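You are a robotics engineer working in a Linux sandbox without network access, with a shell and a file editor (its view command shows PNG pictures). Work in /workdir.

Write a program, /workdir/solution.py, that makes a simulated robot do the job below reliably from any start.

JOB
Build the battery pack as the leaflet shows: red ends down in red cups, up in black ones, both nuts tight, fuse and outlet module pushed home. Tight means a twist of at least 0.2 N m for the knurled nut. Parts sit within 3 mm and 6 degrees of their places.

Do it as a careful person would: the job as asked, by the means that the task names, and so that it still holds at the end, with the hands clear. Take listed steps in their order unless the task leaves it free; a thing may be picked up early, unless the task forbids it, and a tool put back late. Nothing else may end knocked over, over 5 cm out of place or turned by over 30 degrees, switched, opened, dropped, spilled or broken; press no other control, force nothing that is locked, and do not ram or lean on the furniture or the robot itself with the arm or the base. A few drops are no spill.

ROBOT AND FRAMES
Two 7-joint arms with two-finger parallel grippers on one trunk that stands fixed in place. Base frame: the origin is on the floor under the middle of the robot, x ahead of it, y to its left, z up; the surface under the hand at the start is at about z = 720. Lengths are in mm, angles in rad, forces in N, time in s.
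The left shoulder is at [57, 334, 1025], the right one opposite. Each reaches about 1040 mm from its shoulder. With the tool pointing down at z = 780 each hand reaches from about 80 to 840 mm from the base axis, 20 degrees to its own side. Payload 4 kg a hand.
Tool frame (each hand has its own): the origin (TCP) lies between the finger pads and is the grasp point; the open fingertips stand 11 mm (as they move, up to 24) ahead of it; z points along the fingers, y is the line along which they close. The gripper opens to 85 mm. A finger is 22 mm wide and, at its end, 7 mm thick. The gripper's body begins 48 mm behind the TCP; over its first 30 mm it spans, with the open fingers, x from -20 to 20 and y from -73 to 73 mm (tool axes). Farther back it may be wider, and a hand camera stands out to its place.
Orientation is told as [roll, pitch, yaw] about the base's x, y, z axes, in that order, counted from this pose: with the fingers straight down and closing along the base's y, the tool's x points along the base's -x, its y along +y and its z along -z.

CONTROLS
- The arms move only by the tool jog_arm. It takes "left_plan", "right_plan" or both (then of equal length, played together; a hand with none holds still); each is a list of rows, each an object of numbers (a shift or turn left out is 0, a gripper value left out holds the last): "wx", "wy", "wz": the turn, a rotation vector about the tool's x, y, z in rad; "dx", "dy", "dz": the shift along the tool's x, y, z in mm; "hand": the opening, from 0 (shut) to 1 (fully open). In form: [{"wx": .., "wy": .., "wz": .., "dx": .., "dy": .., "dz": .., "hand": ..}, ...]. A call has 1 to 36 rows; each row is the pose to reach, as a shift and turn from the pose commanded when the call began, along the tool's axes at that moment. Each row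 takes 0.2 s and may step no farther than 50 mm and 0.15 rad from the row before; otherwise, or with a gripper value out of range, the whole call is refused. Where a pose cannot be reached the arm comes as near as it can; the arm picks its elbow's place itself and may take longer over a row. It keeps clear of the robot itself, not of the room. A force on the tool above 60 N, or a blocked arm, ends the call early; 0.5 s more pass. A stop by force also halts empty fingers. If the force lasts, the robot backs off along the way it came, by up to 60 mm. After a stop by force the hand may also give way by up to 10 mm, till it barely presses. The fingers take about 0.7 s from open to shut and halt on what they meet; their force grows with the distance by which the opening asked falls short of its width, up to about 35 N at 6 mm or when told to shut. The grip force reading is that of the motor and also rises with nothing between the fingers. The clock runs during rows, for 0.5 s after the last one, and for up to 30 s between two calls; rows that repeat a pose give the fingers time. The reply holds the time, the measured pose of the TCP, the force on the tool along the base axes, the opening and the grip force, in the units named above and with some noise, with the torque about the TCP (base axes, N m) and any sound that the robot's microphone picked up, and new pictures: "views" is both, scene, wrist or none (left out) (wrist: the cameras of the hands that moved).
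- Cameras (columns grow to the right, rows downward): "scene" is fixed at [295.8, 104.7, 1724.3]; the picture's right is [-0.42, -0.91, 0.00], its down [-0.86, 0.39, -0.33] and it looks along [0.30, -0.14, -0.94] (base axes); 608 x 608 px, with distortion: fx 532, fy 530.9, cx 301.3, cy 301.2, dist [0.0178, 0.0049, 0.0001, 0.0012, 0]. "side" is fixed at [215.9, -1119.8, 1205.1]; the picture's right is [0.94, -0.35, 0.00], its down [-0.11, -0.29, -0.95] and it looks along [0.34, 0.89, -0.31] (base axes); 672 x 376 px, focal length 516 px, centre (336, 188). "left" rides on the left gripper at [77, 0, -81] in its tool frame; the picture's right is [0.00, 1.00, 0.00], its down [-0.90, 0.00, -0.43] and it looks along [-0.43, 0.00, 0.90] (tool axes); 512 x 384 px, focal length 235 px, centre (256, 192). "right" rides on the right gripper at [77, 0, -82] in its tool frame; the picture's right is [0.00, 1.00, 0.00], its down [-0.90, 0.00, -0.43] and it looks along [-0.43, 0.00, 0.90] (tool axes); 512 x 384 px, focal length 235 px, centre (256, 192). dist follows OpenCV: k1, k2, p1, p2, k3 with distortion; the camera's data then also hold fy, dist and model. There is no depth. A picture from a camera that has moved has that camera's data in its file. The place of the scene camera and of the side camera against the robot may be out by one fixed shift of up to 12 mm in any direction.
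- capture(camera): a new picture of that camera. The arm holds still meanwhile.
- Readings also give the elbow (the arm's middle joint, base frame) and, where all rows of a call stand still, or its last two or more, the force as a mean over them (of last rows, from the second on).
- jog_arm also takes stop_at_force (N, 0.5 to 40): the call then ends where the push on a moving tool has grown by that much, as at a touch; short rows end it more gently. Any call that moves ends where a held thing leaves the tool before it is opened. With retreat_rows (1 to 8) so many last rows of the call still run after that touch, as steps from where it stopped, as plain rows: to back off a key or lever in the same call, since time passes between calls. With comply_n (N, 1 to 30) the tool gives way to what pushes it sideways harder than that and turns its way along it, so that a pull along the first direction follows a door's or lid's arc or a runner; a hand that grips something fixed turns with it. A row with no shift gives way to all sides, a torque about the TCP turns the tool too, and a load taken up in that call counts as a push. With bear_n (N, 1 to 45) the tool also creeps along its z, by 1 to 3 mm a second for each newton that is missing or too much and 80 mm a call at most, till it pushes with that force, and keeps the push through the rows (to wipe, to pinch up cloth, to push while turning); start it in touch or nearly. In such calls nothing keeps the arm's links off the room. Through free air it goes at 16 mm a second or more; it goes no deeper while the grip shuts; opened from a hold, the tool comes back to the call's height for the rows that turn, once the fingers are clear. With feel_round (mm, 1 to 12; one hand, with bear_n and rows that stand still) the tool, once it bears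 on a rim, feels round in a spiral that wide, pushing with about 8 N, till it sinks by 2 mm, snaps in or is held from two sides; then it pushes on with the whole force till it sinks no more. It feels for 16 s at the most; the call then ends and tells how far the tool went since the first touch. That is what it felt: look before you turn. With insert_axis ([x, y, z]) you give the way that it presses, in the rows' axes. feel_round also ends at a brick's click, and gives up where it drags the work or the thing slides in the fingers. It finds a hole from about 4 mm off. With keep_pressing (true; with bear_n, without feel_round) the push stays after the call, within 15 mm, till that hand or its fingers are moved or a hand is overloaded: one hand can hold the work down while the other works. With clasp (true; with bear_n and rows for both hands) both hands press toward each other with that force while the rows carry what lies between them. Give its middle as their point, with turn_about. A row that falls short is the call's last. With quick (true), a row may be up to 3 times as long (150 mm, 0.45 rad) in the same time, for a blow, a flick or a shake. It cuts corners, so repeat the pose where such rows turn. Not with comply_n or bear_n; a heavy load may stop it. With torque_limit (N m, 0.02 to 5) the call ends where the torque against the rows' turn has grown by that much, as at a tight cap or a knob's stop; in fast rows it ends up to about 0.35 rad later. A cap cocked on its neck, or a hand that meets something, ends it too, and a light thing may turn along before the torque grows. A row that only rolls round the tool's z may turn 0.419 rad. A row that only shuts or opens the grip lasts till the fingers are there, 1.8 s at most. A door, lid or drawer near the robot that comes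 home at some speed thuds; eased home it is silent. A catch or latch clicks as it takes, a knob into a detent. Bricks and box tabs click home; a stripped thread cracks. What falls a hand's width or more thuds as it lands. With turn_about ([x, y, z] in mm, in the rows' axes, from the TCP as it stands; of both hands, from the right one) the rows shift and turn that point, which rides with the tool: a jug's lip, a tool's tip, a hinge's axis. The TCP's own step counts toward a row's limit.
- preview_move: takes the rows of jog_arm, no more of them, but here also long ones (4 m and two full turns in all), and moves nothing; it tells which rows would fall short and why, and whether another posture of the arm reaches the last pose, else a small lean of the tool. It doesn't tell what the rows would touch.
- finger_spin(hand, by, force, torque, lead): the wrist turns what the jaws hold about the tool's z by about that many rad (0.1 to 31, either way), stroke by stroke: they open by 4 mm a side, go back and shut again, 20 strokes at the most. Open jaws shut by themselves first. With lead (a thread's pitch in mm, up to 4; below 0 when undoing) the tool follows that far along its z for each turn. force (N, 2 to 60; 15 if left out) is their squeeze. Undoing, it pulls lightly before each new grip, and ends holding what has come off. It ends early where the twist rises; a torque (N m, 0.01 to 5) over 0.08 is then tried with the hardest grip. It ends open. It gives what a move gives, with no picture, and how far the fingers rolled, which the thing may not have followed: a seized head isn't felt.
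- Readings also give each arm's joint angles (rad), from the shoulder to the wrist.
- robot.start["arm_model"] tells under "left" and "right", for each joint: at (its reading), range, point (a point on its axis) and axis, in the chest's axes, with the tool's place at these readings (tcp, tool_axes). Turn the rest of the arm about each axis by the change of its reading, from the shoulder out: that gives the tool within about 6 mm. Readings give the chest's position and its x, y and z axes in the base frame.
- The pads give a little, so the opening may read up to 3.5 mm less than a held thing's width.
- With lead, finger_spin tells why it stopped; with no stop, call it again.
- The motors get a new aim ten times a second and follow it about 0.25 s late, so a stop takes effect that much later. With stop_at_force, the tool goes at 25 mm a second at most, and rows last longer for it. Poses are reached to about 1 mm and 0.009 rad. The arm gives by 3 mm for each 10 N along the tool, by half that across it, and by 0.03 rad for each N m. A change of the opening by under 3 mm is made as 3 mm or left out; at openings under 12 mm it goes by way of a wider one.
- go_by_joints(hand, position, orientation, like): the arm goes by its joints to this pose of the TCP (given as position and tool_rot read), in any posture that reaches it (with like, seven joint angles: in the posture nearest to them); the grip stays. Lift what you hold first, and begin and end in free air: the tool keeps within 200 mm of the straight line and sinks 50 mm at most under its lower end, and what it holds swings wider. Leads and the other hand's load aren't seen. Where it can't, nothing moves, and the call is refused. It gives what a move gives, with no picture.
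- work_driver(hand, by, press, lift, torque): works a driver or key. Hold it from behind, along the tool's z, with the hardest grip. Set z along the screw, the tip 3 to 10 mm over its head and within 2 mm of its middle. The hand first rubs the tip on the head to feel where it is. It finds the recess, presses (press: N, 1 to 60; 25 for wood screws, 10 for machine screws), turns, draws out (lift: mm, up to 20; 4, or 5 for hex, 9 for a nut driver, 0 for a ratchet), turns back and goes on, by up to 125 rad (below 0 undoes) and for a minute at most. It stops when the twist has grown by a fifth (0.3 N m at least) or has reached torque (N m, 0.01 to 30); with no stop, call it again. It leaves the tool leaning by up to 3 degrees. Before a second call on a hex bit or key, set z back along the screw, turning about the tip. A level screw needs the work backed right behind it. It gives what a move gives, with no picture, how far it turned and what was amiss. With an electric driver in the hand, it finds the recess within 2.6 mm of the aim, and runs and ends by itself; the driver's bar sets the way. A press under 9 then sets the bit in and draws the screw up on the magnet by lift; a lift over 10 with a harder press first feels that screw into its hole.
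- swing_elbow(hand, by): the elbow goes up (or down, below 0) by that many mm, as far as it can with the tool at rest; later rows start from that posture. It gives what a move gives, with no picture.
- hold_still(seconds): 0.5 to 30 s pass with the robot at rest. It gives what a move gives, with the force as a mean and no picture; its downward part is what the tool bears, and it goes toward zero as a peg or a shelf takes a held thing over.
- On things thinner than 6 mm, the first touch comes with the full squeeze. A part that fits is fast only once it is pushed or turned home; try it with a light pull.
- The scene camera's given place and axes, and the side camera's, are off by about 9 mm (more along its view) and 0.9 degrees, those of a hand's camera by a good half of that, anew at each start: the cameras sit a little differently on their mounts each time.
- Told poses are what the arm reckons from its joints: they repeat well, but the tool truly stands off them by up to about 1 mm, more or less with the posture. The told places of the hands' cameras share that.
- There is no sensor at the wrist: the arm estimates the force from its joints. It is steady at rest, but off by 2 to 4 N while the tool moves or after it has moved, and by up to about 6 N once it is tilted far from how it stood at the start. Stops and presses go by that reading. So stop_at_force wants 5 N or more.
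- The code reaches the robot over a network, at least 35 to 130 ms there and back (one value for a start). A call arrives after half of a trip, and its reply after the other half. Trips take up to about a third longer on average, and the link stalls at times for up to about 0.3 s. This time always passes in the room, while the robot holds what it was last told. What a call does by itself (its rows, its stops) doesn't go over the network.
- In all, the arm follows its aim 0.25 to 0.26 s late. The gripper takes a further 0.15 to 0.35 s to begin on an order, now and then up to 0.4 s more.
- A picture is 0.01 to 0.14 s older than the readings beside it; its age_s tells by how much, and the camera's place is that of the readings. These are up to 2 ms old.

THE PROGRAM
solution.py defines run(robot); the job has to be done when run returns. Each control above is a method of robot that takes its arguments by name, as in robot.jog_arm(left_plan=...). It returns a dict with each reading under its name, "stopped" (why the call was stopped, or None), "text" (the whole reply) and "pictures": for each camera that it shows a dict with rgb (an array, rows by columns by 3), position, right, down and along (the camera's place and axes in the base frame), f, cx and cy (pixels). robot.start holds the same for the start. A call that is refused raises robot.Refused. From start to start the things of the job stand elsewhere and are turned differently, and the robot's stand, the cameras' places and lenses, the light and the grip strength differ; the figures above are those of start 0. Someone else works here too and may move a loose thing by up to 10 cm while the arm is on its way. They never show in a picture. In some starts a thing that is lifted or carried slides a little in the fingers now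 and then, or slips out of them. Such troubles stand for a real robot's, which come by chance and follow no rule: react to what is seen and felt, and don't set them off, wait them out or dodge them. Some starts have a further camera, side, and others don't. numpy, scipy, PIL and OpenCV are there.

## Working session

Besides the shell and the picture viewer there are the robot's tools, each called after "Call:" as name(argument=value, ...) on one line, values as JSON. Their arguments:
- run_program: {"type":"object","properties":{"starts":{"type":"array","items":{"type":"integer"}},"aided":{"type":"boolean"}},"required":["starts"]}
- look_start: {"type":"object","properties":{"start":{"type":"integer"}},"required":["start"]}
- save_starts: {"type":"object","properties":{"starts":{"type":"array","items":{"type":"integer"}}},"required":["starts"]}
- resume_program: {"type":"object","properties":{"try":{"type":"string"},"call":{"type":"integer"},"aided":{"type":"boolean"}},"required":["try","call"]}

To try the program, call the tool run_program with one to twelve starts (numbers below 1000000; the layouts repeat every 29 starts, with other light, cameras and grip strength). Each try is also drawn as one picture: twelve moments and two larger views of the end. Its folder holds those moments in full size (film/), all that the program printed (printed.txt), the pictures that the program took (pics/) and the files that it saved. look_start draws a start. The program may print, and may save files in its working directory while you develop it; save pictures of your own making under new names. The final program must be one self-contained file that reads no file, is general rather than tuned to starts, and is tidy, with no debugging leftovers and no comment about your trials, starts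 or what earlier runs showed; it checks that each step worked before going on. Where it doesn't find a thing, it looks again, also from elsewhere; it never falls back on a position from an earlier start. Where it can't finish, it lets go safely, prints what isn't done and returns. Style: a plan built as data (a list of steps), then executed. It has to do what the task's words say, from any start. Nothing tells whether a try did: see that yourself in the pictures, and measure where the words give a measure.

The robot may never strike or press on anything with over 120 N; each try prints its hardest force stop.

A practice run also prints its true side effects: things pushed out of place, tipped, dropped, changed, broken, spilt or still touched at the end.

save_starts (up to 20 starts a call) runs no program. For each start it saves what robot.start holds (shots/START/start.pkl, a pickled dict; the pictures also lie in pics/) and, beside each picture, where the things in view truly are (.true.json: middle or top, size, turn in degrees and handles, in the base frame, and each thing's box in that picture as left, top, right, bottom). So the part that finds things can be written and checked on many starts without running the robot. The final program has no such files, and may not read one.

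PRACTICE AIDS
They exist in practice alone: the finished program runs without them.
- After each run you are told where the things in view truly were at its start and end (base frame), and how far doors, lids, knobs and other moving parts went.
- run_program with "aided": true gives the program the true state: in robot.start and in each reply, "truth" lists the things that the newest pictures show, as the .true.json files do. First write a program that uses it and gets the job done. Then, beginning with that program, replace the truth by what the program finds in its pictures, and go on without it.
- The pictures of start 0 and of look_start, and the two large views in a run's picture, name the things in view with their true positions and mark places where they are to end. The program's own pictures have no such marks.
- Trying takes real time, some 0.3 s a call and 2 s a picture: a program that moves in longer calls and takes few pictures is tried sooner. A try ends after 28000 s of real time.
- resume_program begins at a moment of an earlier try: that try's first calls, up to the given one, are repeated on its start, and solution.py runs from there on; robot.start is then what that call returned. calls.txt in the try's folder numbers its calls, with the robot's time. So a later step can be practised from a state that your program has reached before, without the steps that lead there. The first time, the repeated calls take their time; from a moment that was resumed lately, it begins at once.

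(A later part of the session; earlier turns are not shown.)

```bash
cd /workdir; ls; ls dev; wc -l src/*.py; cat dev/build.py
```

```text
dev
pics
runs
shots
solution.py
src
start0
v
S0.pkl
S1.pkl
S10.pkl
S11.pkl
S12.pkl
S13.pkl
S14.pkl
S15.pkl
S16.pkl
S17.pkl
S18.pkl
S19.pkl
S2.pkl
S20.pkl
S21.pkl
S22.pkl
S3.pkl
S4.pkl
S5.pkl
S6.pkl
S7.pkl
S8.pkl
S9.pkl
all.py
bak
base.py
build.py
cal.py
cams4.pkl
e1.py
e2.py
e3.py
e4.py
e5.py
e50.py
e51.py
e52.py
e53.py
e54.py
e55.py
e56.py
e57.py
ed.py
f.sh
fake.py
gs.py
kin.py
kin2.py
lg.sh
lib.py
m1.py
m2.py
m3.py
m4.py
meas.py
mock.py
mounts.pkl
o1.txt
o2.txt
prints.pkl
probe.py
scene0.pkl
scene1.pkl
scene13.pkl
scene14.pkl
scene16.pkl
scene17.pkl
scene2.pkl
scene21.pkl
scene3.pkl
scene4.pkl
scene8.pkl
scene9.pkl
sheet.py
sift.pkl
sift.py
st.py
t1.py
t10.py
t11.py
t12.py
t13.py
t14.py
t15.py
t16.py
t17.py
t18.py
t19.py
t2.py
t20.py
t21.py
t22.py
t23.py
t24.py
t3.py
t30.py
t31.py
t32.py
t33.py
t34.py
t35.py
t36.py
t37.py
t38.py
t39.py
t4.py
t40.py
t41.py
t42.py
t43.py
t44.py
t45.py
t46.py
t47.py
t48.py
t49.py
t5.py
t50.py
t51.py
t6.py
t7.py
t8.py
t9.py
x1.py
x2.py
x3.py
x4.py
x5.py
x6.py
x7.py
x8.py
   249 src/10_geometry.py
   187 src/20_shapes.py
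   316 src/30_vision.py
   170 src/35_search.py
   348 src/40_scene.py
    60 src/45_relief.py
   297 src/50_arms.py
   299 src/60_routes.py
   406 src/70_work.py
    36 src/90_plan.py
  2368 total
import sys,glob,pickle,os,base64,zlib
src=''.join(open(f).read() for f in sorted(glob.glob('/workdir/src/*.py')))
def items(f):
    out=[]
    with open(f,'rb') as h:
        while True:
            try: out.append(pickle.load(h))
            except EOFError: return out
if __name__=='__main__':
    if len(sys.argv)>1:
        pf='/workdir/dev/prints.pkl'
        pr=pickle.load(open(pf,'rb')) if os.path.exists(pf) else {}
        for d in glob.glob('/workdir/shots/*/start.pkl'):
            n=int(d.split('/')[-2])
            if n not in pr.values(): st=pickle.load(open(d,'rb')); pr[tuple(map(float,st['left_position']))+tuple(map(float,st['right_position']))]=n
        pickle.dump(pr,open(pf,'wb'))
        src+=open('/workdir/dev/probe.py').read()+'PRINTS = %r\n'%pr
        if sys.argv[1]!='-': src+=open('/workdir/dev/'+sys.argv[1]).read()
        if len(sys.argv)>2:
            run,n=sys.argv[2],int(sys.argv[3]); st=[s for s in items(f'/workdir/runs/{run}/states.pkl') if s and s['n']==n][-1]
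            src+='RESUME = %r\n'%base64.b64encode(zlib.compress(pickle.dumps((items(f'/workdir/runs/{run}/start.pkl')[0],st))))
    open('/workdir/solution.py','w').write(src); compile(src,'solution.py','exec')
```

```bash
cd /workdir; cat src/10_geometry.py src/20_shapes.py
```

```text
import contextlib
import functools
import itertools
import re
from collections import namedtuple

import cv2
import numpy as np
from scipy import ndimage
from scipy.spatial.transform import Rotation

# ---------------------------------------------------------------------------
# Geometry. Poses are 4 x 4 matrices; lengths are in mm.
# ---------------------------------------------------------------------------

X, Y, Z = np.eye(3)
norm = np.linalg.norm
inv = np.linalg.inv


def unit(v):
    return np.asarray(v, float) / (norm(v, axis=-1, keepdims=True) + 1e-12)


def pose(position=(0, 0, 0), axes=None):
    T = np.eye(4)
    T[:3, 3] = position
    if axes is not None:
        T[:3, :3] = axes
    return T


def shift(x=0.0, y=0.0, z=0.0):
    return pose((x, y, z))


def twist(v):
    """The pose with shift v[:3] and rotation vector v[3:]."""
    return pose(v[:3], cv2.Rodrigues(np.array(v[3:], float))[0])


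def untwist(T):
    return np.r_[T[:3, 3], Rotation.from_matrix(T[:3, :3]).as_rotvec()]


def turn(axis, degrees):
    return twist(np.r_[0, 0, 0, unit(axis) * np.radians(degrees)])


def about(point, T):
    """The motion T, taken about a point instead of the origin."""
    return pose(point) @ T @ pose(-np.asarray(point, float))


def apply(T, points):
    return np.asarray(points, float) @ T[:3, :3].T + T[:3, 3]


def angle(a, b):
    return float(np.degrees(np.arccos(np.clip(unit(a) @ unit(b), -1, 1))))


def gap(A, B):
    """Distance (mm) and angle (degrees) between two poses."""
    v = untwist(inv(A) @ B)
    return norm(v[:3]), np.degrees(norm(v[3:]))


def aligning(a, b):
    """The least turn that takes direction a to direction b."""
    axis = np.cross(a, b)
    return turn(axis if norm(axis) > 1e-6 else np.cross(a, [0.3, 0.5, 0.8]), angle(a, b))


def between(A, B, shares, extra=0):
    """Poses on the way from A to B: z swings the shortest way, and the roll about it takes `extra` more turns."""
    relative = inv(A) @ B
    swing = aligning(Z, relative[:3, 2])
    rolled = inv(swing) @ relative
    swing, roll = untwist(swing)[3:], np.degrees(np.arctan2(rolled[1, 0], rolled[0, 0])) + 360 * extra
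    return np.array([A @ twist(share * np.r_[relative[:3, 3], swing]) @ turn(Z, share * roll) for share in shares])


def spaced(low, high, step):
    """Middles of equal pieces, about `step` long, of a span."""
    n = max(1, int(round((high - low) / step)))
    return low + (np.arange(n) + 0.5) * (high - low) / n


def grid(*spans):
    """Every combination of one value from each span, as rows."""
    return np.stack(np.meshgrid(*spans, indexing="ij"), -1).reshape(-1, len(spans)).astype(float)


def batches(rows, most):
    return np.array_split(rows, 1 + len(rows) // most)


def ramp(value, low, high):
    """0 at `low`, 1 at `high`, and level beyond them."""
    return np.clip((value - low) / (high - low), 0, 1)


Solid = namedtuple("Solid", "round frame half colour")


def box(x, y, length, width, low, high, colour=None):
    return Solid(False, shift(x, y, (low + high) / 2), np.array([length, width, high - low]) / 2, colour)


def cylinder(x, y, radius, low, high, colour=None):
    return Solid(True, shift(x, y, (low + high) / 2), np.array([radius, radius, (high - low) / 2]), colour)


def moved(T, solids):
    return [s._replace(frame=T @ s.frame) for s in solids]


class Solids:
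    """A set of boxes and cylinders that answers distance and line-of-sight questions."""

    def __init__(self, solids):
        self.items = list(solids)
        frames = np.array([s.frame for s in self.items]).reshape(-1, 4, 4)
        self.axes, self.centres = frames[:, :3, :3], frames[:, :3, 3]
        self.half = np.array([s.half for s in self.items]).reshape(-1, 3)
        self.round = np.array([s.round for s in self.items], bool)
        self.extent = np.einsum("mij,mj->mi", np.abs(self.axes), self.half)

    def bounds(self):
        return (self.centres - self.extent).min(0), (self.centres + self.extent).max(0)

    def near(self, low, high):
        return np.flatnonzero(((self.centres + self.extent > low) & (self.centres - self.extent < high)).all(1))

    def local(self, points, which):
        return (points[None] - self.centres[which, None]) @ self.axes[which]

    def distance(self, points, cap=15.0):
        """Signed distance from each point to the nearest solid, `cap` at most."""
        least = np.full(len(points), float(cap))
        if not len(points):
            return least
        for i in self.near(points.min(0) - cap, points.max(0) + cap):
            close = np.flatnonzero((np.abs(points - self.centres[i]) < self.extent[i] + cap).all(1))
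            q = np.abs((points[close] - self.centres[i]) @ self.axes[i])
            if self.round[i]:
                q = np.c_[np.hypot(q[:, 0], q[:, 1]) - self.half[i, 0], q[:, 2] - self.half[i, 2]]
            else:
                q = q - self.half[i]
            least[close] = np.minimum(least[close], norm(np.maximum(q, 0), axis=1) + np.minimum(q.max(1), 0))
        return least

    def cover(self, points, eye, grow=0.0):
        """At what share of the way from each point to the eye its ray leaves the last solid (grown by `grow`); 0 for none."""
        if not len(points):
            return np.zeros(0)
        which = self.near(np.minimum(points.min(0), eye) - 5, np.maximum(points.max(0), eye) + 5)
        start = self.local(points, which)
        ray = self.local(eye[None], which) - start
        ray[np.abs(ray) < 1e-9] = 1e-9
        half = np.maximum(self.half[which, None] + grow, 1e-3)
        a, b = (-half - start) / ray, (half - start) / ray
        enter, leave = np.minimum(a, b).max(2), np.maximum(a, b).min(2)
        square = (ray[..., :2] ** 2).sum(2)
        middle = -(ray[..., :2] * start[..., :2]).sum(2) / square
        spread = middle ** 2 - ((start[..., :2] ** 2).sum(2) - half[..., 0] ** 2) / square
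        spread = np.sign(spread) * np.sqrt(np.abs(spread))
        is_round = self.round[which, None]
        enter = np.where(is_round, np.maximum(enter, middle - spread), enter)
        leave = np.minimum(np.where(is_round, np.minimum(leave, middle + spread), leave), 1)
        return np.where(enter < leave, leave, 0).max(0, initial=0)

    def hides(self, points, eye, grow=0.0):
        return self.cover(points, eye, grow) > 0


def circle(radius, z=0.0, step=2.0):
    """Rows of point, tangent and inward direction round a level circle."""
    a = spaced(0, 2 * np.pi, min(step / radius, 0.6))
    c, s, o = np.cos(a), np.sin(a), np.zeros_like(a)
    return np.c_[radius * c, radius * s, z + o, -s, c, o, -c, -s, o]


def line(a, b, inward, step=2.0):
    """Rows of point, tangent and inward direction along a line."""
    a, b = np.array(a, float), np.array(b, float)
    length = norm(b - a)
    trim = min(1.0, length / 4)
    t = spaced(trim, length - trim, max(step, length / 40))[:, None]
    return np.c_[a + t * unit(b - a), 0 * t + unit(b - a), 0 * t + unit(inward)]


def carried(T, rows):
    """Rows of a point and some directions, moved by T."""
    out = (rows.reshape(-1, 3) @ T[:3, :3].T).reshape(rows.shape)
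    out[:, :3] += T[:3, 3]
    return out


def solid_edges(solid):
    """The edges of a solid, one array of rows for each."""
    h = solid.half
    if solid.round:
        edges = [circle(h[0], z) for z in (-h[2], h[2])]
        for rows in edges:
            rows[:, 6:] = unit(-rows[:, :3] / h ** 2)
    else:
        corners = [np.array(c) for c in itertools.product((-1, 1), repeat=3)]
        edges = [line(a * h, b * h, -a - b) for a, b in itertools.combinations(corners, 2) if (a != b).sum() == 1]
    return [carried(solid.frame, rows) for rows in edges]


def solid_flanks(solid, eye):
    """The two straight outlines that a cylinder shows to an eye."""
    x, y, _ = (eye - solid.frame[:3, 3]) @ solid.frame[:3, :3]
    radius, _, half = solid.half
    if np.hypot(x, y) < 1.05 * radius:
        return []
    turns = np.arctan2(y, x) + np.array([-1, 1]) * np.arccos(radius / np.hypot(x, y))
    feet = radius * np.c_[np.cos(turns), np.sin(turns), [0, 0]]
    return [carried(solid.frame, line(foot - half * Z, foot + half * Z, -foot)) for foot in feet]


def solid_skin(solid, step):
    """Rows of point and outward normal, spread over the surface of a solid."""
    h, rows = solid.half, []
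    if solid.round:
        ring = circle(h[0], 0, step)[:, :3]
        rows += [np.c_[ring + z * Z, ring / h[0]] for z in spaced(-h[2], h[2], step)]
        disc = np.vstack([circle(r, 0, step)[:, :3] for r in spaced(0, h[0], step)])
        rows += [np.c_[disc + side * h[2] * Z, 0 * disc + side * Z] for side in (-1, 1)]
    else:
        for k, side in itertools.product(range(3), (-1, 1)):
            points = grid(*([side * h[k]] if i == k else spaced(-h[i], h[i], step) for i in range(3)))
            rows.append(np.c_[points, 0 * points + side * np.eye(3)[k]])
    return carried(solid.frame, np.vstack(rows))


def solid_hull(solid, step):
    """Points on the surface of a solid, its edges and corners among them."""
    spans = [np.linspace(-h, h, int(np.ceil(2 * h / step)) + 1) for h in solid.half]
    if solid.round:
        ring = circle(solid.half[0], 0, step)[:, :3]
        points = np.vstack([ring + z * Z for z in spans[2]] + [ring / 2 + z * Z for z in spans[2][[0, -1]]])
    else:
        points = grid(*spans)
        points = points[(np.abs(points) > solid.half - 1e-6).any(1)]
    return apply(solid.frame, points)


# ---------------------------------------------------------------------------
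# Shapes. Each has its origin under its middle, and lies as it does in the
# finished pack, whose long axis is y.
# ---------------------------------------------------------------------------

COLOURS = (None, "mat", "wood", "blue", "red", "green", "yellow", "orange", "copper",
           "white", "ivory", "grey", "metal", "knurl", "black")
TABLE_HEIGHT = 720.0
MAT_THICKNESS = 12.0


def bore(x, y, z, radius, colour):
    """The rim of a round hole, or of a spot, in a level face of the given colour."""
    return carried(shift(x, y), circle(radius, z) * np.repeat([1, 1, -1], 3)), colour


def slot(x, y, z, length, width, colour):
    """The rim of an oblong hole in a level face of the given colour."""
    corners = [np.array([i * length / 2, j * width / 2, 0]) for i, j in ((1, 1), (-1, 1), (-1, -1), (1, -1))]
    rows = [line(corners[i - 1], corners[i], corners[i - 1] + corners[i]) for i in range(4)]
    return carried(shift(x, y, z), np.vstack(rows)), colour


UPRIGHT, UPSIDE_DOWN, ON_SIDE, ON_END = np.eye(4), turn(Y, 180), turn(Y, 90), turn(X, 90)
ROUND = 0


class Shape:
    """Solids, the bulkiest first, and face marks, with the samples by which the cameras know them.

    `rests` are the ways it can lie; `fold` is how often it repeats in a turn about its z (ROUND: always);
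    `reversible`: it may be turned end over end; `handle` tells by which solid it is held, if not by all.
    """

    def __init__(self, name, solids, marks=(), rests=(UPRIGHT,), fold=2, step=3.0, reversible=False, handle=None):
        self.name, self.solids, self.rests, self.fold = name, solids, rests, fold
        self.body, self.handle = Solids(solids), Solids(solids if handle is None else [solids[handle]])
        self.low, self.high = self.body.bounds()
        self.middle, self.radius = (self.low + self.high) / 2, norm(self.high - self.low) / 2
        self.twins = np.array([about(self.middle, way) @ turn(Z, yaw) for way in (UPRIGHT, UPSIDE_DOWN)[:1 + reversible]
                               for yaw in np.arange(0, 360, 15 if fold == ROUND else 360 / fold)])
        self.edges = [(rows, s.colour) for s in solids for rows in solid_edges(s)] + list(marks)
        skins = [solid_skin(s, step) for s in solids]
        skin = np.vstack(skins)
        colour = np.concatenate([np.full(len(rows), COLOURS.index(s.colour)) for rows, s in zip(skins, solids)])
        bare = self.body.distance(skin[:, :3] + 0.3 * skin[:, 3:]) > 0.1
        self.skin, self.skin_colour = skin[bare & (colour > 0)], colour[bare & (colour > 0)]
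        self.main_colour = np.bincount(self.skin_colour).argmax()
        self.probes = np.random.default_rng(0).permutation(len(self.skin))[:64]
        self.hull = np.vstack([solid_hull(s, step) for s in solids])

    def outline(self, eye):
        """Edge samples as seen from an eye: their rows, their colours and the edge that each lies on."""
        edges = self.edges + [(rows, s.colour) for s in self.solids if s.round for rows in solid_flanks(s, eye)]
        counts = [len(rows) for rows, _ in edges]
        colours = np.repeat([COLOURS.index(colour) for _, colour in edges], counts)
        return np.vstack([rows for rows, _ in edges]), colours, np.repeat(np.arange(len(edges)), counts)

    def resting(self, rest, x, y, yaw, floor):
        """Its pose when it lies in that way on a level floor, with its middle over x, y."""
        turned = turn(Z, yaw) @ rest @ pose(-self.middle)
        return shift(x, y, floor - apply(turned, self.hull)[:, 2].min()) @ turned

    def yaws(self, rest, step):
        """The turns about the vertical that differ when it lies in that way."""
        if abs(rest[2, 2]) < 0.5:
            return spaced(0, 360, step)
        return np.zeros(1) if self.fold == ROUND else spaced(0, 360 / self.fold, step)


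RINGS = [(x, y) for x in (40, 115) for y in (180, 235, 290, 345)]
MAT = Shape(
    "mat",
    [box(0, 0, 340, 800, 0, 12, "mat"), cylinder(-110, -170, 8, 12, 31, "white")]
    + [cylinder(x, y, 14.4, 12, 24.5, "white") for x, y in RINGS]
    + [cylinder(-75, y, 2.8, 12, 26) for y in (285, 345)],
    [bore(x, y, 24.5, 9.8, "white") for x, y in RINGS],
    fold=1, step=8,
)
LEAFLET_FOOT = Shape("leaflet", [box(0, 0, 8, 420, 0, 1, "white")], step=6)
CUPS = [(x, y, colour) for y, colour in ((40.5, "black"), (13.5, "red"), (-13.5, "black"), (-40.5, "red"))
        for x in (18, -18)]
RODS = (78, -78)
BOARD_TOP, ROD_TOP = 90.0, 104.5
BASE = Shape(
    "base",
    [box(0, 0, 80, 190, 0, 9.7, "grey")]
    + [cylinder(x, y, 12.5, 9.7, 22.5, colour) for x, y, colour in CUPS]
    + [cylinder(0, y, 3, 9.7, ROD_TOP) for y in RODS],
    [bore(x, y, 22.2, 9.5, colour) for x, y, colour in CUPS],
    fold=1, step=5,
)
CELL = Shape(
    "cell",
    [cylinder(0, 0, 8.9, 0.3, 52.4, "green"), cylinder(0, 0, 9, 52.4, 64.2, "red"),
     cylinder(0, 0, 4, 64.2, 65), cylinder(0, 0, 7.6, 0, 0.3)],
    rests=(UPRIGHT, UPSIDE_DOWN, ON_SIDE), fold=ROUND,
)
SLEEVE = Shape(
    "sleeve", [cylinder(0, 0, 8, 0, 55, "metal")], [bore(0, 0, z, 4, "metal") for z in (0, 55)],
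    rests=(UPRIGHT, ON_SIDE), fold=ROUND, reversible=True,
)
PINS = ((4.5, 40.5), (-4.5, 40.5), (0, 13.5), (0, -13.5), (4.5, -40.5), (-4.5, -40.5))
HOLDER = Shape(
    "holder",
    [box(0, 0, 59, 180, 0, 10, "yellow")] + [cylinder(0, y, 9, 10, 20, "yellow") for y in RODS]
    + [cylinder(x, y, 1.5, 10, 24) for x, y in PINS],
    [bore(x, y, 10, 9.8, "yellow") for x, y, _ in CUPS] + [bore(0, y, 20, 3.4, "yellow") for y in RODS],
    step=5, handle=0,
)
RED_LINK, BLACK_LINK, BLUE_LINK = (
    Shape(
        colour + " link",
        [box(0, 0, 56, width, 0.3, 10, colour)] + [box(x, 0, 18, width - 3, 0, 0.3, "copper") for x in (-18, 18)],
        [bore(side * x, side * y, z, 2.2, colour) for side in (-1, 1) for z in (0.3, 10)],
        rests=(UPRIGHT, UPSIDE_DOWN, ON_END), step=2 + width / 24, handle=0,
    )
    for colour, width, x, y in (("red", 24, 4.5, 0), ("black", 24, 4.5, 0), ("blue", 51, 0, 13.5))
)
FUSE_SOCKET, OUTLET_SOCKET = (0, 27, 24), (0, -18, 18)
BOARD = Shape(
    "board",
    [box(0, 0, 57, 180, 0, 5.3, "green"), box(0, 27, 24, 26, 5.3, 24, "black"), box(0, -18, 36, 44, 5.3, 17.8, "black")],
    [bore(0, y, 5.3, 3.4, "green") for y in RODS],
    fold=1, step=5, handle=2,
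)
NUT = Shape(
    "nut", [cylinder(0, 0, 13, 3, 15, "knurl"), cylinder(0, 0, 7, 0, 3)],
    [bore(0, 0, z, 3, "metal") for z in (0, 15)],
    rests=(UPRIGHT, UPSIDE_DOWN, ON_SIDE), fold=ROUND, step=2, handle=0,
)
FUSE = Shape(
    "fuse", [box(0, 0, 15.2, 21.2, 0, 14, "orange"), cylinder(0, 0, 2.5, -16.5, 0, "metal")],
    rests=(ON_SIDE, ON_END, UPSIDE_DOWN), step=2, handle=0,
)
OUTLET = Shape(
    "outlet",
    [box(0, 0, 29.5, 35.7, 0, 19.7, "ivory")] + [cylinder(x, y, 1.2, -9.7, 0) for x in (-8, 8) for y in (-10, 10)],
    [slot(x, 0, 19.7, 5, 12, "ivory") for x in (-4.5, 4.5)],
    rests=(UPRIGHT, UPSIDE_DOWN, ON_SIDE, ON_END), handle=0,
)


def fingertip(opening):
    """How far the fingertips stand ahead of the TCP."""
    return np.sqrt(57.5 ** 2 - (opening / 2 - 5.7) ** 2) - 33.1


def pads(opening):
    tip = fingertip(opening)
    return [box(0, side * (opening / 2 + 3.75), 22, 7.5, tip - 37.5, tip, "black") for side in (-1, 1)]


def pad_outlines(opening):
    """The pads as the hand's own camera sees them: their bevels leave only these edges sharp."""
    shape, tip = Shape("pads", pads(opening), step=10), fingertip(opening)
    shape.body, shape.edges = Solids([]), []
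    for side in (-1, 1):
        for a, b, inward, step, colour in (
            ((-10.25, 0, -32), (-10.25, 0, -3), (1, 1, 0), 1, "black"),
            ((-8, 0, -0.25), (7, 0, -0.25), (0, 1, -1), 1, "black"),
            ((11, 0.5, -2.8), (11, 6.5, -2.8), (-1, 0, -1), 0.4, "black"),
            ((11, 1.8, -34), (11, 1.8, -5), -Y, 2, None),
            ((11, 7, -34), (11, 7, -4), -Y, 2, None),
        ):
            rows = carried(shift(0, opening / 2, tip), line(a, b, inward, step))
            shape.edges.append((rows * np.tile([1, side, 1], 3), colour))
    return shape


def gripper(opening):
    """The solids of a hand, in its tool frame."""
    tip, half = fingertip(opening), opening / 2
    backs = [(18, 5, 13, 5, 22), (20, 5, 19, 22, 36), (28, 1, 32, 36, 58)]
    fingers = [box(0, side * (half + (inner + outer) / 2), wide, outer - inner, tip - last, tip - first)
               for wide, inner, outer, first, last in backs for side in (-1, 1)]
    return pads(opening) + fingers + [
        *(box(0, side * (half + 15), 40, 30, tip - 70, tip - 46) for side in (-1, 1)),
        box(0, 0, 40, 124 + opening / 4, -95, min(tip - 58, -55)),
        cylinder(0, 0, 40, -200, -72),
        cylinder(0, 0, 48, -355, -200),
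        box(-42, 0, 26, 42, -132, -82),
        box(83, 0, 40, 34, -118, -80),
        box(62, 0, 50, 90, -178, -112),
    ]
```

```bash
cd /workdir; cat src/30_vision.py src/35_search.py
```

```text
# ---------------------------------------------------------------------------
# Vision. Shapes are laid over the pictures of the hand cameras and moved
# until their edges and colours agree with them.
# ---------------------------------------------------------------------------

MAT_COLOUR = np.array([0.43, 0.58, 0.69], np.float32)
FAR = 1500.0


def sample(image, pixels, method=cv2.INTER_LINEAR):
    """Image values at an array of (column, row) pairs; 0 outside the image."""
    flat = np.asarray(pixels, np.float32).reshape(-1, 2)
    padded = np.full((-(-max(len(flat), 1) // 1024) * 1024, 2), -9, np.float32)
    padded[:len(flat)] = flat
    values = cv2.remap(image, padded.reshape(-1, 1024, 2), None, method)
    return values.reshape((-1,) + image.shape[2:])[:len(flat)].reshape(pixels.shape[:-1] + image.shape[2:])


def colour_gain(rgb, usual):
    """The factors that give the mat its standard colour in a picture; the usual ones where it shows too little of it."""
    image = rgb[::3, ::3].astype(np.float32) / 255
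    hue, saturation, value = cv2.split(cv2.cvtColor(image, cv2.COLOR_RGB2HSV))
    mat = (hue > 188) & (hue < 222) & (saturation > 0.2) & (value > 0.25)
    if mat.mean() < 0.06:
        return usual
    red, green, blue = np.median(image[mat], axis=0)
    return MAT_COLOUR / np.array([red, green, blue if blue < 0.98 else max(blue, 1.19 * green)], np.float32)


def colour_maps(image, gain):
    """For each of COLOURS, how well each pixel of a balanced picture agrees with it, from 0 to 255."""
    hue, saturation, value = cv2.split(cv2.cvtColor(cv2.GaussianBlur(image, (0, 0), 0.5), cv2.COLOR_RGB2HSV))
    overexposed = ramp(value / gain[0], 0.8, 0.9)

    def tint(middle, width, soft, pale, rich):
        off = np.abs((hue - middle + 180) % 360 - 180)
        return ramp(off, width + soft, width) * ramp(saturation, pale, rich) * ramp(value, 0.06, 0.12)

    plain = ramp(saturation, 0.30, 0.20)
    ripple = cv2.GaussianBlur(np.abs(value - cv2.GaussianBlur(value, (0, 0), 1.5)), (0, 0), 2)
    grey, tan = plain * ramp(value, 0.1, 0.2), tint(42, 14, 8, 0.1, 0.2) * ramp(saturation, 0.56, 0.42)
    maps = {
        None: np.full_like(hue, 0.6),
        "mat": tint(205, 9, 7, 0.17, 0.27),
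        "wood": tint(32, 10, 8, 0.2, 0.3) * ramp(saturation, 0.66, 0.58),
        "blue": tint(230, 15, 4, 0.15, 0.25),
        "red": tint(358, 11, 6, 0.15, 0.3),
        "green": tint(128, 30, 20, 0.15, 0.3),
        "yellow": np.maximum(tint(50, 8, 6, 0.3, 0.42), tint(58, 7, 5, 0.14, 0.24)),
        "orange": np.maximum(tint(21, 7, 5, 0.48, 0.6), 0.9 * overexposed * tint(24, 9, 3, 0.33, 0.43)),
        "copper": np.maximum(tint(30, 14, 8, 0.15, 0.25), 0.7 * plain * ramp(value, 0.6, 0.8)),
        "white": plain * ramp(value, 0.3, 0.45),
        "ivory": np.maximum(plain * ramp(value, 0.2, 0.4), 0.7 * tan * ramp(value, 0.7, 0.55)),
        "grey": grey,
        "metal": np.maximum(grey, 0.4 * tan),
        "knurl": np.maximum(np.maximum(grey, 0.6 * tan), ramp(ripple, 0.025, 0.05)),
        "black": ramp(saturation * value, 0.12, 0.07) * ramp(value, 0.62, 0.48),
    }
    return np.vstack([np.uint8(255 * maps[colour] + 0.5) for colour in COLOURS])


class Thing:
    """Something with a pose that pictures can correct: a part, a camera on its mount, the error of a view."""

    def __init__(self, shape=None, place=None):
        self.shape, self.pose = shape, np.eye(4) if place is None else place
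        self.askew, self.gripped, self.seat, self.evidence = False, None, None, 0.0

    @property
    def middle(self):
        return apply(self.pose, self.shape.middle)

    @property
    def solids(self):
        return moved(self.pose, self.shape.solids)


class Mount(Thing):
    """A hand camera: its pose in the tool frame, and the factors that balance its colours."""

    def __init__(self, place):
        super().__init__(None, place)
        self.gain = np.ones(3, np.float32)


class View:
    """One picture of a hand camera, with the pose of the tool and the opening at that moment."""

    def __init__(self, picture, mount, tool, opening):
        self.mount, self.tool, self.opening, self.error = mount, tool, opening, Thing()
        self.focal, self.centre = picture["f"], np.array([picture["cx"], picture["cy"]]) - 0.5
        mount.gain = colour_gain(picture["rgb"], mount.gain)
        image = picture["rgb"].astype(np.float32) / 255 * mount.gain
        self.size = np.array(image.shape[1::-1])
        self.colours = colour_maps(image, mount.gain)
        smooth = cv2.GaussianBlur(image, (0, 0), 0.6)
        across, down = (cv2.Scharr(smooth, cv2.CV_32F, *order, scale=1 / 32) for order in ((1, 0), (0, 1)))
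        self.tensor = np.dstack([np.einsum("ijk,ijk->ij", a, b)
                                 for a, b in ((across, across), (across, down), (down, down))])
        self.faint = max(0.025, 3 * float(np.sqrt(np.median(self.tensor[::4, ::4, 0]))))
        self.cover_hand()

    @property
    def hand(self):
        """Where the tool truly was."""
        return self.tool @ self.error.pose

    @property
    def frame(self):
        return self.hand @ self.mount.pose

    def pixels(self, local):
        return local[..., :2] / np.maximum(local[..., 2:], 5) * self.focal + self.centre

    def project(self, points):
        return self.pixels(apply(inv(self.frame), points))

    def cover_hand(self, load=()):
        """Marks the pixels that the hand's own fingers, the solids of its load and the picture's border leave free."""
        self.free = 1 - self.stencil(moved(self.hand, gripper(self.opening)[:11] + list(load)), 2)
        self.free[:4] = self.free[-4:] = self.free[:, :4] = self.free[:, -4:] = 0

    def stencil(self, solids, grow):
        """The pixels that some solids cover, grown by so many."""
        covered = np.zeros(self.size[::-1], np.uint8)
        for solid in solids:
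            local = apply(inv(self.frame), solid_hull(solid, 40))
            if (local[:, 2] > 10).any():
                pixels = self.pixels(local[local[:, 2] > 10]).round().astype(np.int32)
                cv2.fillConvexPoly(covered, cv2.convexHull(pixels), 1)
        return cv2.dilate(covered, np.ones((2 * grow + 1,) * 2, np.uint8))

    def backdrop(self, solids):
        """For each pixel: how deep the view is free of some known solids, and how well they account for its colour."""
        depth, explained = np.float32(FAR) * self.free, np.zeros(self.free.shape, np.float32)
        for solid in solids:
            row, column = np.nonzero(self.stencil([solid], 2) & self.free)
            ends = apply(self.frame, FAR * np.c_[(np.c_[column, row] - self.centre) / self.focal, np.ones(len(row))])
            met = FAR * (1 - Solids([solid]).cover(ends, self.frame[:3, 3], 0.3))
            row, column, met = (values[met < depth[row, column]] for values in (row, column, met))
            depth[row, column] = met
            explained[row, column] = self.colours[COLOURS.index(solid.colour) * self.size[1] + row, column] / 255 if solid.colour else 1
        return depth, cv2.dilate(explained, np.ones((3, 3), np.uint8))

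    def shows(self, pixels):
        return sample(self.free, pixels, cv2.INTER_NEAREST) > 0

    def colour(self, pixels, colours):
        """How well the pixels agree with the colours; these are indices that broadcast against them."""
        lookup = np.clip(pixels, 0, self.size - 1)
        lookup[..., 1] += colours * self.size[1]
        return sample(self.colours, lookup) / np.float32(255)

    def contrast(self, pixels, normals, method=cv2.INTER_LINEAR):
        """The strength of the edges that cross the given normals at the pixels."""
        xx, xy, yy = np.moveaxis(sample(self.tensor, pixels, method), -1, 0)
        a, b = normals[:, :1], normals[:, 1:]
        return np.maximum(a * a * xx + 2 * a * b * xy + b * b * yy, 0) / np.sqrt(np.maximum(xx + yy, 1e-6))


class Trace:
    """What one view should show of one thing: its visible edge samples and surface samples."""

    def __init__(self, view, thing, others=None, carried_along=False, most=450):
        self.view, self.thing, self.carried_along = view, thing, carried_along
        shape, place = thing.shape, self.place()
        eye = apply(inv(place), view.frame[:3, 3])

        def visible(points):
            world = apply(place, points)
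            seen = view.shows(view.project(world)) if shape.name != "pads" else np.ones(len(points), bool)
            seen[seen] = ~shape.body.hides(points[seen], eye, -0.12)
            if others is not None:
                seen[seen] = ~others.hides(world[seen], view.frame[:3, 3], -0.12)
            return np.flatnonzero(seen)

        rows, colours, edges = shape.outline(eye)
        keep = visible(rows[:, :3])
        keep = keep[np.linspace(0, len(keep) - 1, min(len(keep), most)).astype(int)]
        self.rows, self.row_colour, self.edge = rows[keep], colours[keep], edges[keep]
        facing = (unit(eye - shape.skin[:, :3]) * shape.skin[:, 3:]).sum(1)
        front = np.flatnonzero(facing > 0.2)
        keep = front[visible(shape.skin[front, :3])]
        self.share = facing[keep].sum() / max(facing[front].sum(), 1e-6)
        keep = keep[np.linspace(0, len(keep) - 1, min(len(keep), most // 3)).astype(int)]
        self.skin, self.skin_colour = shape.skin[keep, :3], shape.skin_colour[keep]
        self.facing = facing[keep] / (np.bincount(self.skin_colour)[self.skin_colour] + 15)
        self.scale = view.focal / norm(eye - shape.middle)
        self.weight = self.share * min(self.scale, 1.5) ** 2

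    def place(self):
        """The thing's pose in the base frame. One that the hand carries along has its pose in the tool frame."""
        return self.view.hand @ self.thing.pose if self.carried_along else self.thing.pose

    def laid(self):
        """The edge samples in the camera's frame, their pixels, and their normals there, which point inward."""
        rows = carried(inv(self.view.frame) @ self.place(), self.rows)
        pixels = self.view.pixels(rows[:, :3])
        along, inward = (self.view.pixels(rows[:, :3] + 0.1 * rows[:, i:i + 3]) - pixels for i in (3, 6))
        normals = unit(along[:, ::-1] * [1, -1])
        return rows[:, :3], pixels, normals * np.where((normals * inward).sum(1) < 0, -1, 1)[:, None]

    def support(self, pixels, normals, contrast):
        """How much the picture speaks for the edges at the pixels (samples by trials)."""
        inside = self.view.colour(pixels + 1.4 * normals[:, None], self.row_colour[:, None])
        return contrast / (contrast + 2 * self.view.faint) * (0.25 + 0.75 * inside)

    def rate(self, motions):
        """A score for each of some motions of the thing, given as 4 x 4 matrices in the base frame."""
        normals, scores = self.laid()[2], []
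        for into in batches(inv(self.view.frame) @ motions @ self.place(), 250):
            edge, skin = (self.view.pixels(np.einsum("mij,nj->nmi", into[:, :3, :3], points, optimize=True) + into[:, :3, 3])
                          for points in (self.rows[:, :3], self.skin))
            edges = self.support(edge, normals, self.view.contrast(edge, normals)).sum(0) / max(len(self.rows), 1)
            colours = self.facing @ self.view.colour(skin, self.skin_colour[:, None])
            scores.append(edges + 0.5 * colours / max(self.facing.sum(), 1e-6))
        return np.concatenate(scores)

    def match(self, reach):
        """For each sample: its point, the gradient of its distance from the picture's edge, that distance, a weight."""
        local, pixels, normals = self.laid()
        steps = np.arange(-reach - 1, reach + 1.1, 0.5)
        across = pixels[:, None] + steps[:, None] * normals[:, None]
        contrast = self.view.contrast(across, normals, cv2.INTER_CUBIC)
        inner = contrast[:, 2:-2]
        peaks = (inner >= contrast[:, 1:-3]) & (inner > contrast[:, 3:-1])
        support = peaks * self.support(across[:, 2:-2], normals, inner)
        best = (support * np.exp(-0.7 * (steps[2:-2] / reach) ** 2)).argmax(1)
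        each = np.arange(len(best))
        before, top, after = (contrast[each, best + i] for i in (0, 2, 4))
        found = steps[best + 2] + np.clip(0.5 * (before - after) / np.minimum(before - 2 * top + after, -1e-6), -1, 1)
        depth = local[:, 2:]
        gradient = np.c_[normals, -(normals * local[:, :2] / depth).sum(1)] * self.view.focal / depth
        points, directions = np.hsplit(carried(self.view.frame, np.c_[local, gradient]), 2)
        return points, directions, -found, support[each, best] ** 2

    def agreement(self):
        """The shares of the edges and of the colours that the picture bears out."""
        _, _, distance, weight = self.match(1.5)
        edges = (ramp(weight, 0.01, 0.12) * np.exp(-0.5 * (distance / 0.9) ** 2)).sum() / max(len(weight), 1)
        colours = self.view.colour(self.view.project(apply(self.place(), self.skin)), self.skin_colour)
        return np.array([edges, self.facing @ colours / max(self.facing.sum(), 1e-6)])


class Freedom:
    """Lets a fit move some things as one: `spread` is how far they may be off (mm, degrees) in the axes of `frame`.

    `off` is the motion by which they have been moved already.
    """

    def __init__(self, things, frame, spread, off=np.eye(4)):
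        self.things, self.frame = things, frame
        self.spread = np.array(spread, float) * np.repeat([1, np.pi / 180], 3) + 1e-9
        self.state = untwist(off) / self.spread

    def step(self, by):
        self.state = self.state + by
        for thing in self.things:
            thing.pose = self.frame @ twist(by * self.spread) @ inv(self.frame) @ thing.pose

    def lever(self, trace):
        """The frame (in the base frame) in which it moves the trace's samples against the picture, and the sense."""
        view = trace.view
        if trace.thing in self.things:
            return (view.hand @ self.frame if trace.carried_along else self.frame), 1
        if view.mount in self.things or (view.error in self.things and not trace.carried_along):
            return view.tool @ self.frame, -1
        return None


def adjust(traces, freedoms, reaches):
    """Moves what is free until the traces' edges lie on those of the pictures, seeking ever nearer by."""
    size = 6 * len(freedoms)
    for reach in reaches:
        terms = []
        for trace in traces:
            points, directions, distance, weight = trace.match(reach)
            columns, slopes = [], []
            for i, freedom in enumerate(freedoms):
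                lever = freedom.lever(trace)
                if lever is not None:
                    point, direction = np.hsplit(carried(inv(lever[0]), np.c_[points, directions]), 2)
                    slopes.append(lever[1] * np.c_[direction, np.cross(point, direction)] * freedom.spread)
                    columns += range(6 * i, 6 * i + 6)
            if columns:
                terms.append((columns, np.hstack(slopes), distance, weight))
        state, step = np.concatenate([freedom.state for freedom in freedoms]), np.zeros(size)
        for tolerance in (reach / 2, reach / 3, reach / 4):
            matrix, vector = np.eye(size), state.copy()
            for columns, slope, distance, weight in terms:
                trust = 2 * weight / (1 + ((distance + slope @ step[columns]) / tolerance) ** 2)
                matrix[np.ix_(columns, columns)] += slope.T @ (slope * trust[:, None])
                vector[columns] += slope.T @ (trust * distance)
            step = -np.linalg.solve(matrix, vector)
        for freedom, by in zip(freedoms, step.reshape(-1, 6)):
            freedom.step(by)


def motions(frame, *spans):
    """Motions for every combination of shifts (mm) and turns (degrees) in the axes of a frame."""
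    rows = grid(*spans)
    local = np.tile(np.eye(4), (len(rows), 1, 1))
    local[:, :3, :3], local[:, :3, 3] = Rotation.from_rotvec(rows[:, 3:], degrees=True).as_matrix(), rows[:, :3]
    return frame @ local @ inv(frame)


def either_way(far, step):
    return np.arange(-int(far / step), int(far / step) + 1) * float(step)


def agreement(traces):
    """Edge and colour agreement over some traces, the nearer and fuller ones counting more."""
    weights = np.array([trace.weight for trace in traces])
    return weights @ np.array([trace.agreement() for trace in traces]).reshape(-1, 2) / max(weights.sum(), 1e-6)


TUMBLES = 40000


def traces_of(thing, views, others=None, count=5):
    """The thing's traces in the views that show it best."""
    middle = thing.middle
    views = sorted((v for v in views if (middle - v.frame[:3, 3]) @ v.frame[:3, 2] > 20),
                   key=lambda v: norm(middle - v.frame[:3, 3]) * (1 if v.shows(v.project(middle[None]))[0] else 3))
    traces = []
    for view in views:
        trace = Trace(view, thing, others)
        if len(trace.rows) >= 12 and trace.share > 0.1:
            traces.append(trace)
        if len(traces) == count:
            break
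    return traces


def climb(thing, traces, trials):
    """Applies that one of some motions which the traces rate highest."""
    thing.pose = trials[sum(trace.weight * trace.rate(trials) for trace in traces).argmax()] @ thing.pose


def merit(scores):
    """One figure for edge and colour agreement."""
    return float(scores[0] * (0.4 + 0.6 * scores[1]))


class Volume:
    """A block of space in voxels: how well each agrees with each colour, over all views that show it.

    Pixels that the `known` solids account for count less. `floor` gives the height of the floor under points.
    """

    def __init__(self, views, low, high, step, known=(), floor=None):
        spans = [np.arange(a, b + 1e-6, step) for a, b in zip(low, high)]
        self.low, self.step, self.size = np.array(low, float), step, np.array([len(span) for span in spans])
        self.values = np.zeros((len(COLOURS), self.size.prod()), np.uint8)
        backdrops = [view.backdrop(known) for view in views]
        for cells in batches(np.arange(self.size.prod()), 50000):
            points = self.points(cells).astype(np.float32)
            if floor:
                mat, wood = self.mean(views, backdrops, points, [COLOURS.index("mat"), COLOURS.index("wood")])
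                filled = mat + wood * (floor(points) == TABLE_HEIGHT) < 0.85 * 255
                cells, points = cells[filled], points[filled]
            self.values[1:, cells] = self.mean(views, backdrops, points, range(1, len(COLOURS))) + 0.5

    def points(self, cells):
        return self.low + self.step * np.transpose(np.unravel_index(cells, self.size))

    @staticmethod
    def mean(views, backdrops, points, colours):
        total, weights = np.zeros((len(colours), len(points)), np.float32), np.full(len(points), 0.3, np.float32)
        for view, (depth, explained) in zip(views, backdrops):
            into = inv(view.frame).astype(np.float32)
            local = points @ into[:3, :3].T + into[:3, 3]
            pixels = local[:, :2] * (view.focal / np.maximum(local[:, 2:], 5)) + view.centre.astype(np.float32)
            seen = np.flatnonzero(sample(depth, pixels, cv2.INTER_NEAREST) > np.abs(local[:, 2]))
            local, (column, row) = local[seen], pixels[seen].round().astype(int).T
            weight, old = np.minimum(300 ** 2 / np.einsum("ij,ij->i", local, local), 1.5), explained[row, column]
            weights[seen] += weight * (1 - 0.6 * old)
            agrees = view.colours.reshape(len(COLOURS), -1)[np.ix_(colours, row * view.size[0] + column)]
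            total[:, seen] += weight * (1 - 0.9 * old) * agrees
        return total / weights

    def at(self, points, colours):
        """The agreement with some colours at some points, from 0 to 1."""
        cells = ((points - self.low) * np.float32(1 / self.step) + 0.5).astype(np.int32).clip(0, self.size - 1)
        return self.values[colours, cells @ [self.size[1:].prod(), self.size[2], 1]] / np.float32(255)

    def lookup(self, seeds, offsets, colours):
        """Mean agreement with the colours at some offsets from each of the seed points."""
        return np.concatenate([self.at(some[:, None] + offsets, colours).mean(1) for some in batches(seeds, 5000)])

    def guesses(self, shape, places, floor=None):
        """Likely poses of a shape, in groups for up to so many places. `floor` gives the height under points."""
        main, stride = shape.main_colour, 2 if shape.radius > 60 else 1
        coloured = np.flatnonzero(ndimage.maximum_filter(self.values[main].reshape(self.size), 3) > 0.3 * 255)
        coloured = coloured[(np.array(np.unravel_index(coloured, self.size))[:2] % stride == 0).all(0)]
        found = []
        for rest in shape.rests:
            lying = shape.resting(rest, 0, 0, 0, 0)
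            skin = carried(lying, shape.skin)
            core = np.random.default_rng(0).permutation(np.flatnonzero(skin[:, 5] > -0.5))[:int(30 + shape.radius)]
            anchor, colours = skin[core, :3].mean(0), shape.skin_colour[core]
            inner = skin[core, :3] - 1.5 * skin[core, 3:] - anchor
            outer = halo(apply(lying, shape.hull), 1.5 + 1.5 * self.step, anchor[2]) - anchor
            points = self.points(coloured)
            if floor:
                rises = floor(points) + anchor[2] - points[:, 2]
                points = (points + np.outer(rises, Z))[np.abs(rises) <= self.step / 2]
            for yaw in shape.yaws(rest, np.clip(np.degrees(stride * self.step / shape.radius), 1.5, 15)):
                spin = turn(Z, yaw)
                best = np.argsort(-self.lookup(points, apply(spin, inner[:14]), colours[:14]))[:50 * places]
                scores = (self.lookup(points[best], apply(spin, inner), colours)
                          - 0.7 * self.lookup(points[best], apply(spin, outer), main))
                start = spin @ pose(-anchor) @ lying
                found += [(score, point, start) for score, point in zip(scores, points[best]) if score > 0.1]
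        return distinct(shape, found, places)

    def rate(self, shape, middles, axes):
        """How well each pose of a shape has its colours on its upper side, and lacks the main one round about."""
        skin, outward = (np.einsum("nij,mj->nmi", axes, rows, optimize=True)
                         for rows in (shape.skin[shape.probes, :3] - shape.middle, shape.skin[shape.probes, 3:]))
        skin += middles[:, None]
        upper, sideways = outward[..., 2] > -0.5, np.abs(outward[..., 2]) < 0.7
        inner = self.at(skin - 1.5 * outward, shape.skin_colour[shape.probes]) * upper
        outer = self.at(skin + (1.5 + 1.5 * self.step) * outward, shape.main_colour) * sideways
        return inner.sum(1) / (upper.sum(1) + 1) - 0.7 * outer.sum(1) / (sideways.sum(1) + 1)

    def tumbled(self, shape, places):
        """Likely poses of a shape in any attitude, in groups as before: the best of many at random, each made better."""
        rng, seeds = np.random.default_rng(0), np.flatnonzero(self.values[shape.main_colour] > 0.35 * 255)
        if not len(seeds):
            return []
        rests = np.array(shape.rests)[rng.integers(len(shape.rests), size=TUMBLES), :3, :3]
        spins = Rotation.from_rotvec(np.outer(rng.uniform(0, 2 * np.pi, TUMBLES), Z)).as_matrix()
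        tips = Rotation.from_rotvec(rng.normal(size=(TUMBLES, 3)) * rng.uniform(0, 0.7, (TUMBLES, 1))).as_matrix()
        axes, anchors = tips @ spins @ rests, rng.choice(shape.skin[shape.skin_colour == shape.main_colour], TUMBLES)
        anchors = np.einsum("nij,nj->ni", axes, anchors[:, :3] - 1.5 * anchors[:, 3:] - shape.middle)
        middles = self.points(rng.choice(seeds, TUMBLES)) - anchors
        best = np.argsort(-np.concatenate([self.rate(shape, middles[i], axes[i]) for i in batches(np.arange(TUMBLES), 5000)]))
        kinds = np.c_[middles[best] // max(12, shape.radius / 3), (2 * axes[best, 2]).round()]
        best = best[np.sort(np.unique(kinds, axis=0, return_index=True)[1])[:300]]
        middles, axes, scores = middles[best], axes[best], np.zeros(len(best))
        for scale in np.geomspace(6, 1, 120):
            shifts, turns = scale * rng.normal(size=(2, len(best), 3)) * (rng.random((2, len(best), 1)) < 0.7)
            trials = middles + shifts, Rotation.from_rotvec(turns / shape.radius).as_matrix() @ axes
            new = self.rate(shape, *trials)
            better = new > scores
            middles[better], axes[better], scores[better] = trials[0][better], trials[1][better], new[better]
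        found = [(score, middle, pose(axes=attitude) @ pose(-shape.middle))
                 for score, middle, attitude in zip(scores, middles, axes) if score > 0.1]
        turns = [pose(axes=axes) for axes in Rotation.random(40, rng).as_matrix() if shape.radius < 30]
        return [group[:8] + [group[0] @ about(shape.middle, way) for way in turns] for group in distinct(shape, found, places)]


def halo(points, margin, height):
    """Points round the outline that some points have from above, `margin` outside it."""
    rays = circle(1, 0, 2 * np.pi / 24)[:, :3]
    outline = np.vstack([points[(points @ ray).argmax()] + margin * ray for ray in rays])
    outline = np.vstack([outline, outline[:1]])
    run = np.r_[0, np.cumsum(norm(np.diff(outline[:, :2], axis=0), axis=1))]
    at = spaced(0, run[-1], run[-1] / 32)
    return np.c_[np.interp(at, run, outline[:, 0]), np.interp(at, run, outline[:, 1]), 0 * at + height]


def mismatch(shape, A, B):
    """The angle between two orientations of a shape, leaving out the turns that its symmetry hides."""
    if shape.fold == ROUND:
        return angle(A[:3, 2], B[:3, 2])
    relative = A[:3, :3].T @ B[:3, :3]
    trace = max(np.trace(relative), relative[2, 2] - relative[0, 0] - relative[1, 1] if shape.fold == 2 else -1)
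    return float(np.degrees(np.arccos(np.clip((trace - 1) / 2, -1, 1))))


def distinct(shape, found, places, ways=4):
    """Sorts scored guesses into places, and keeps for each the best few turns of each way of lying."""
    groups, apart = [], max(14.0, 0.6 * np.sort(shape.high - shape.low)[1])
    for score, point, start in sorted(found, key=lambda guess: -guess[0])[:8000]:
        group = next((g for g in groups if abs(g[1][0] - point[0]) < apart and abs(g[1][1] - point[1]) < apart), None)
        if group is None and len(groups) < places:
            groups.append((score, point, [pose(point) @ start]))
        elif group and score > 0.5 * group[0]:
            alike = [other for other in group[2] if other[2, :3] @ start[2, :3] > 0.9]
            if len(alike) < ways and all(mismatch(shape, start, other) > 35 for other in alike):
                group[2].append(pose(point) @ start)
    return [poses for _, _, poses in groups]
```

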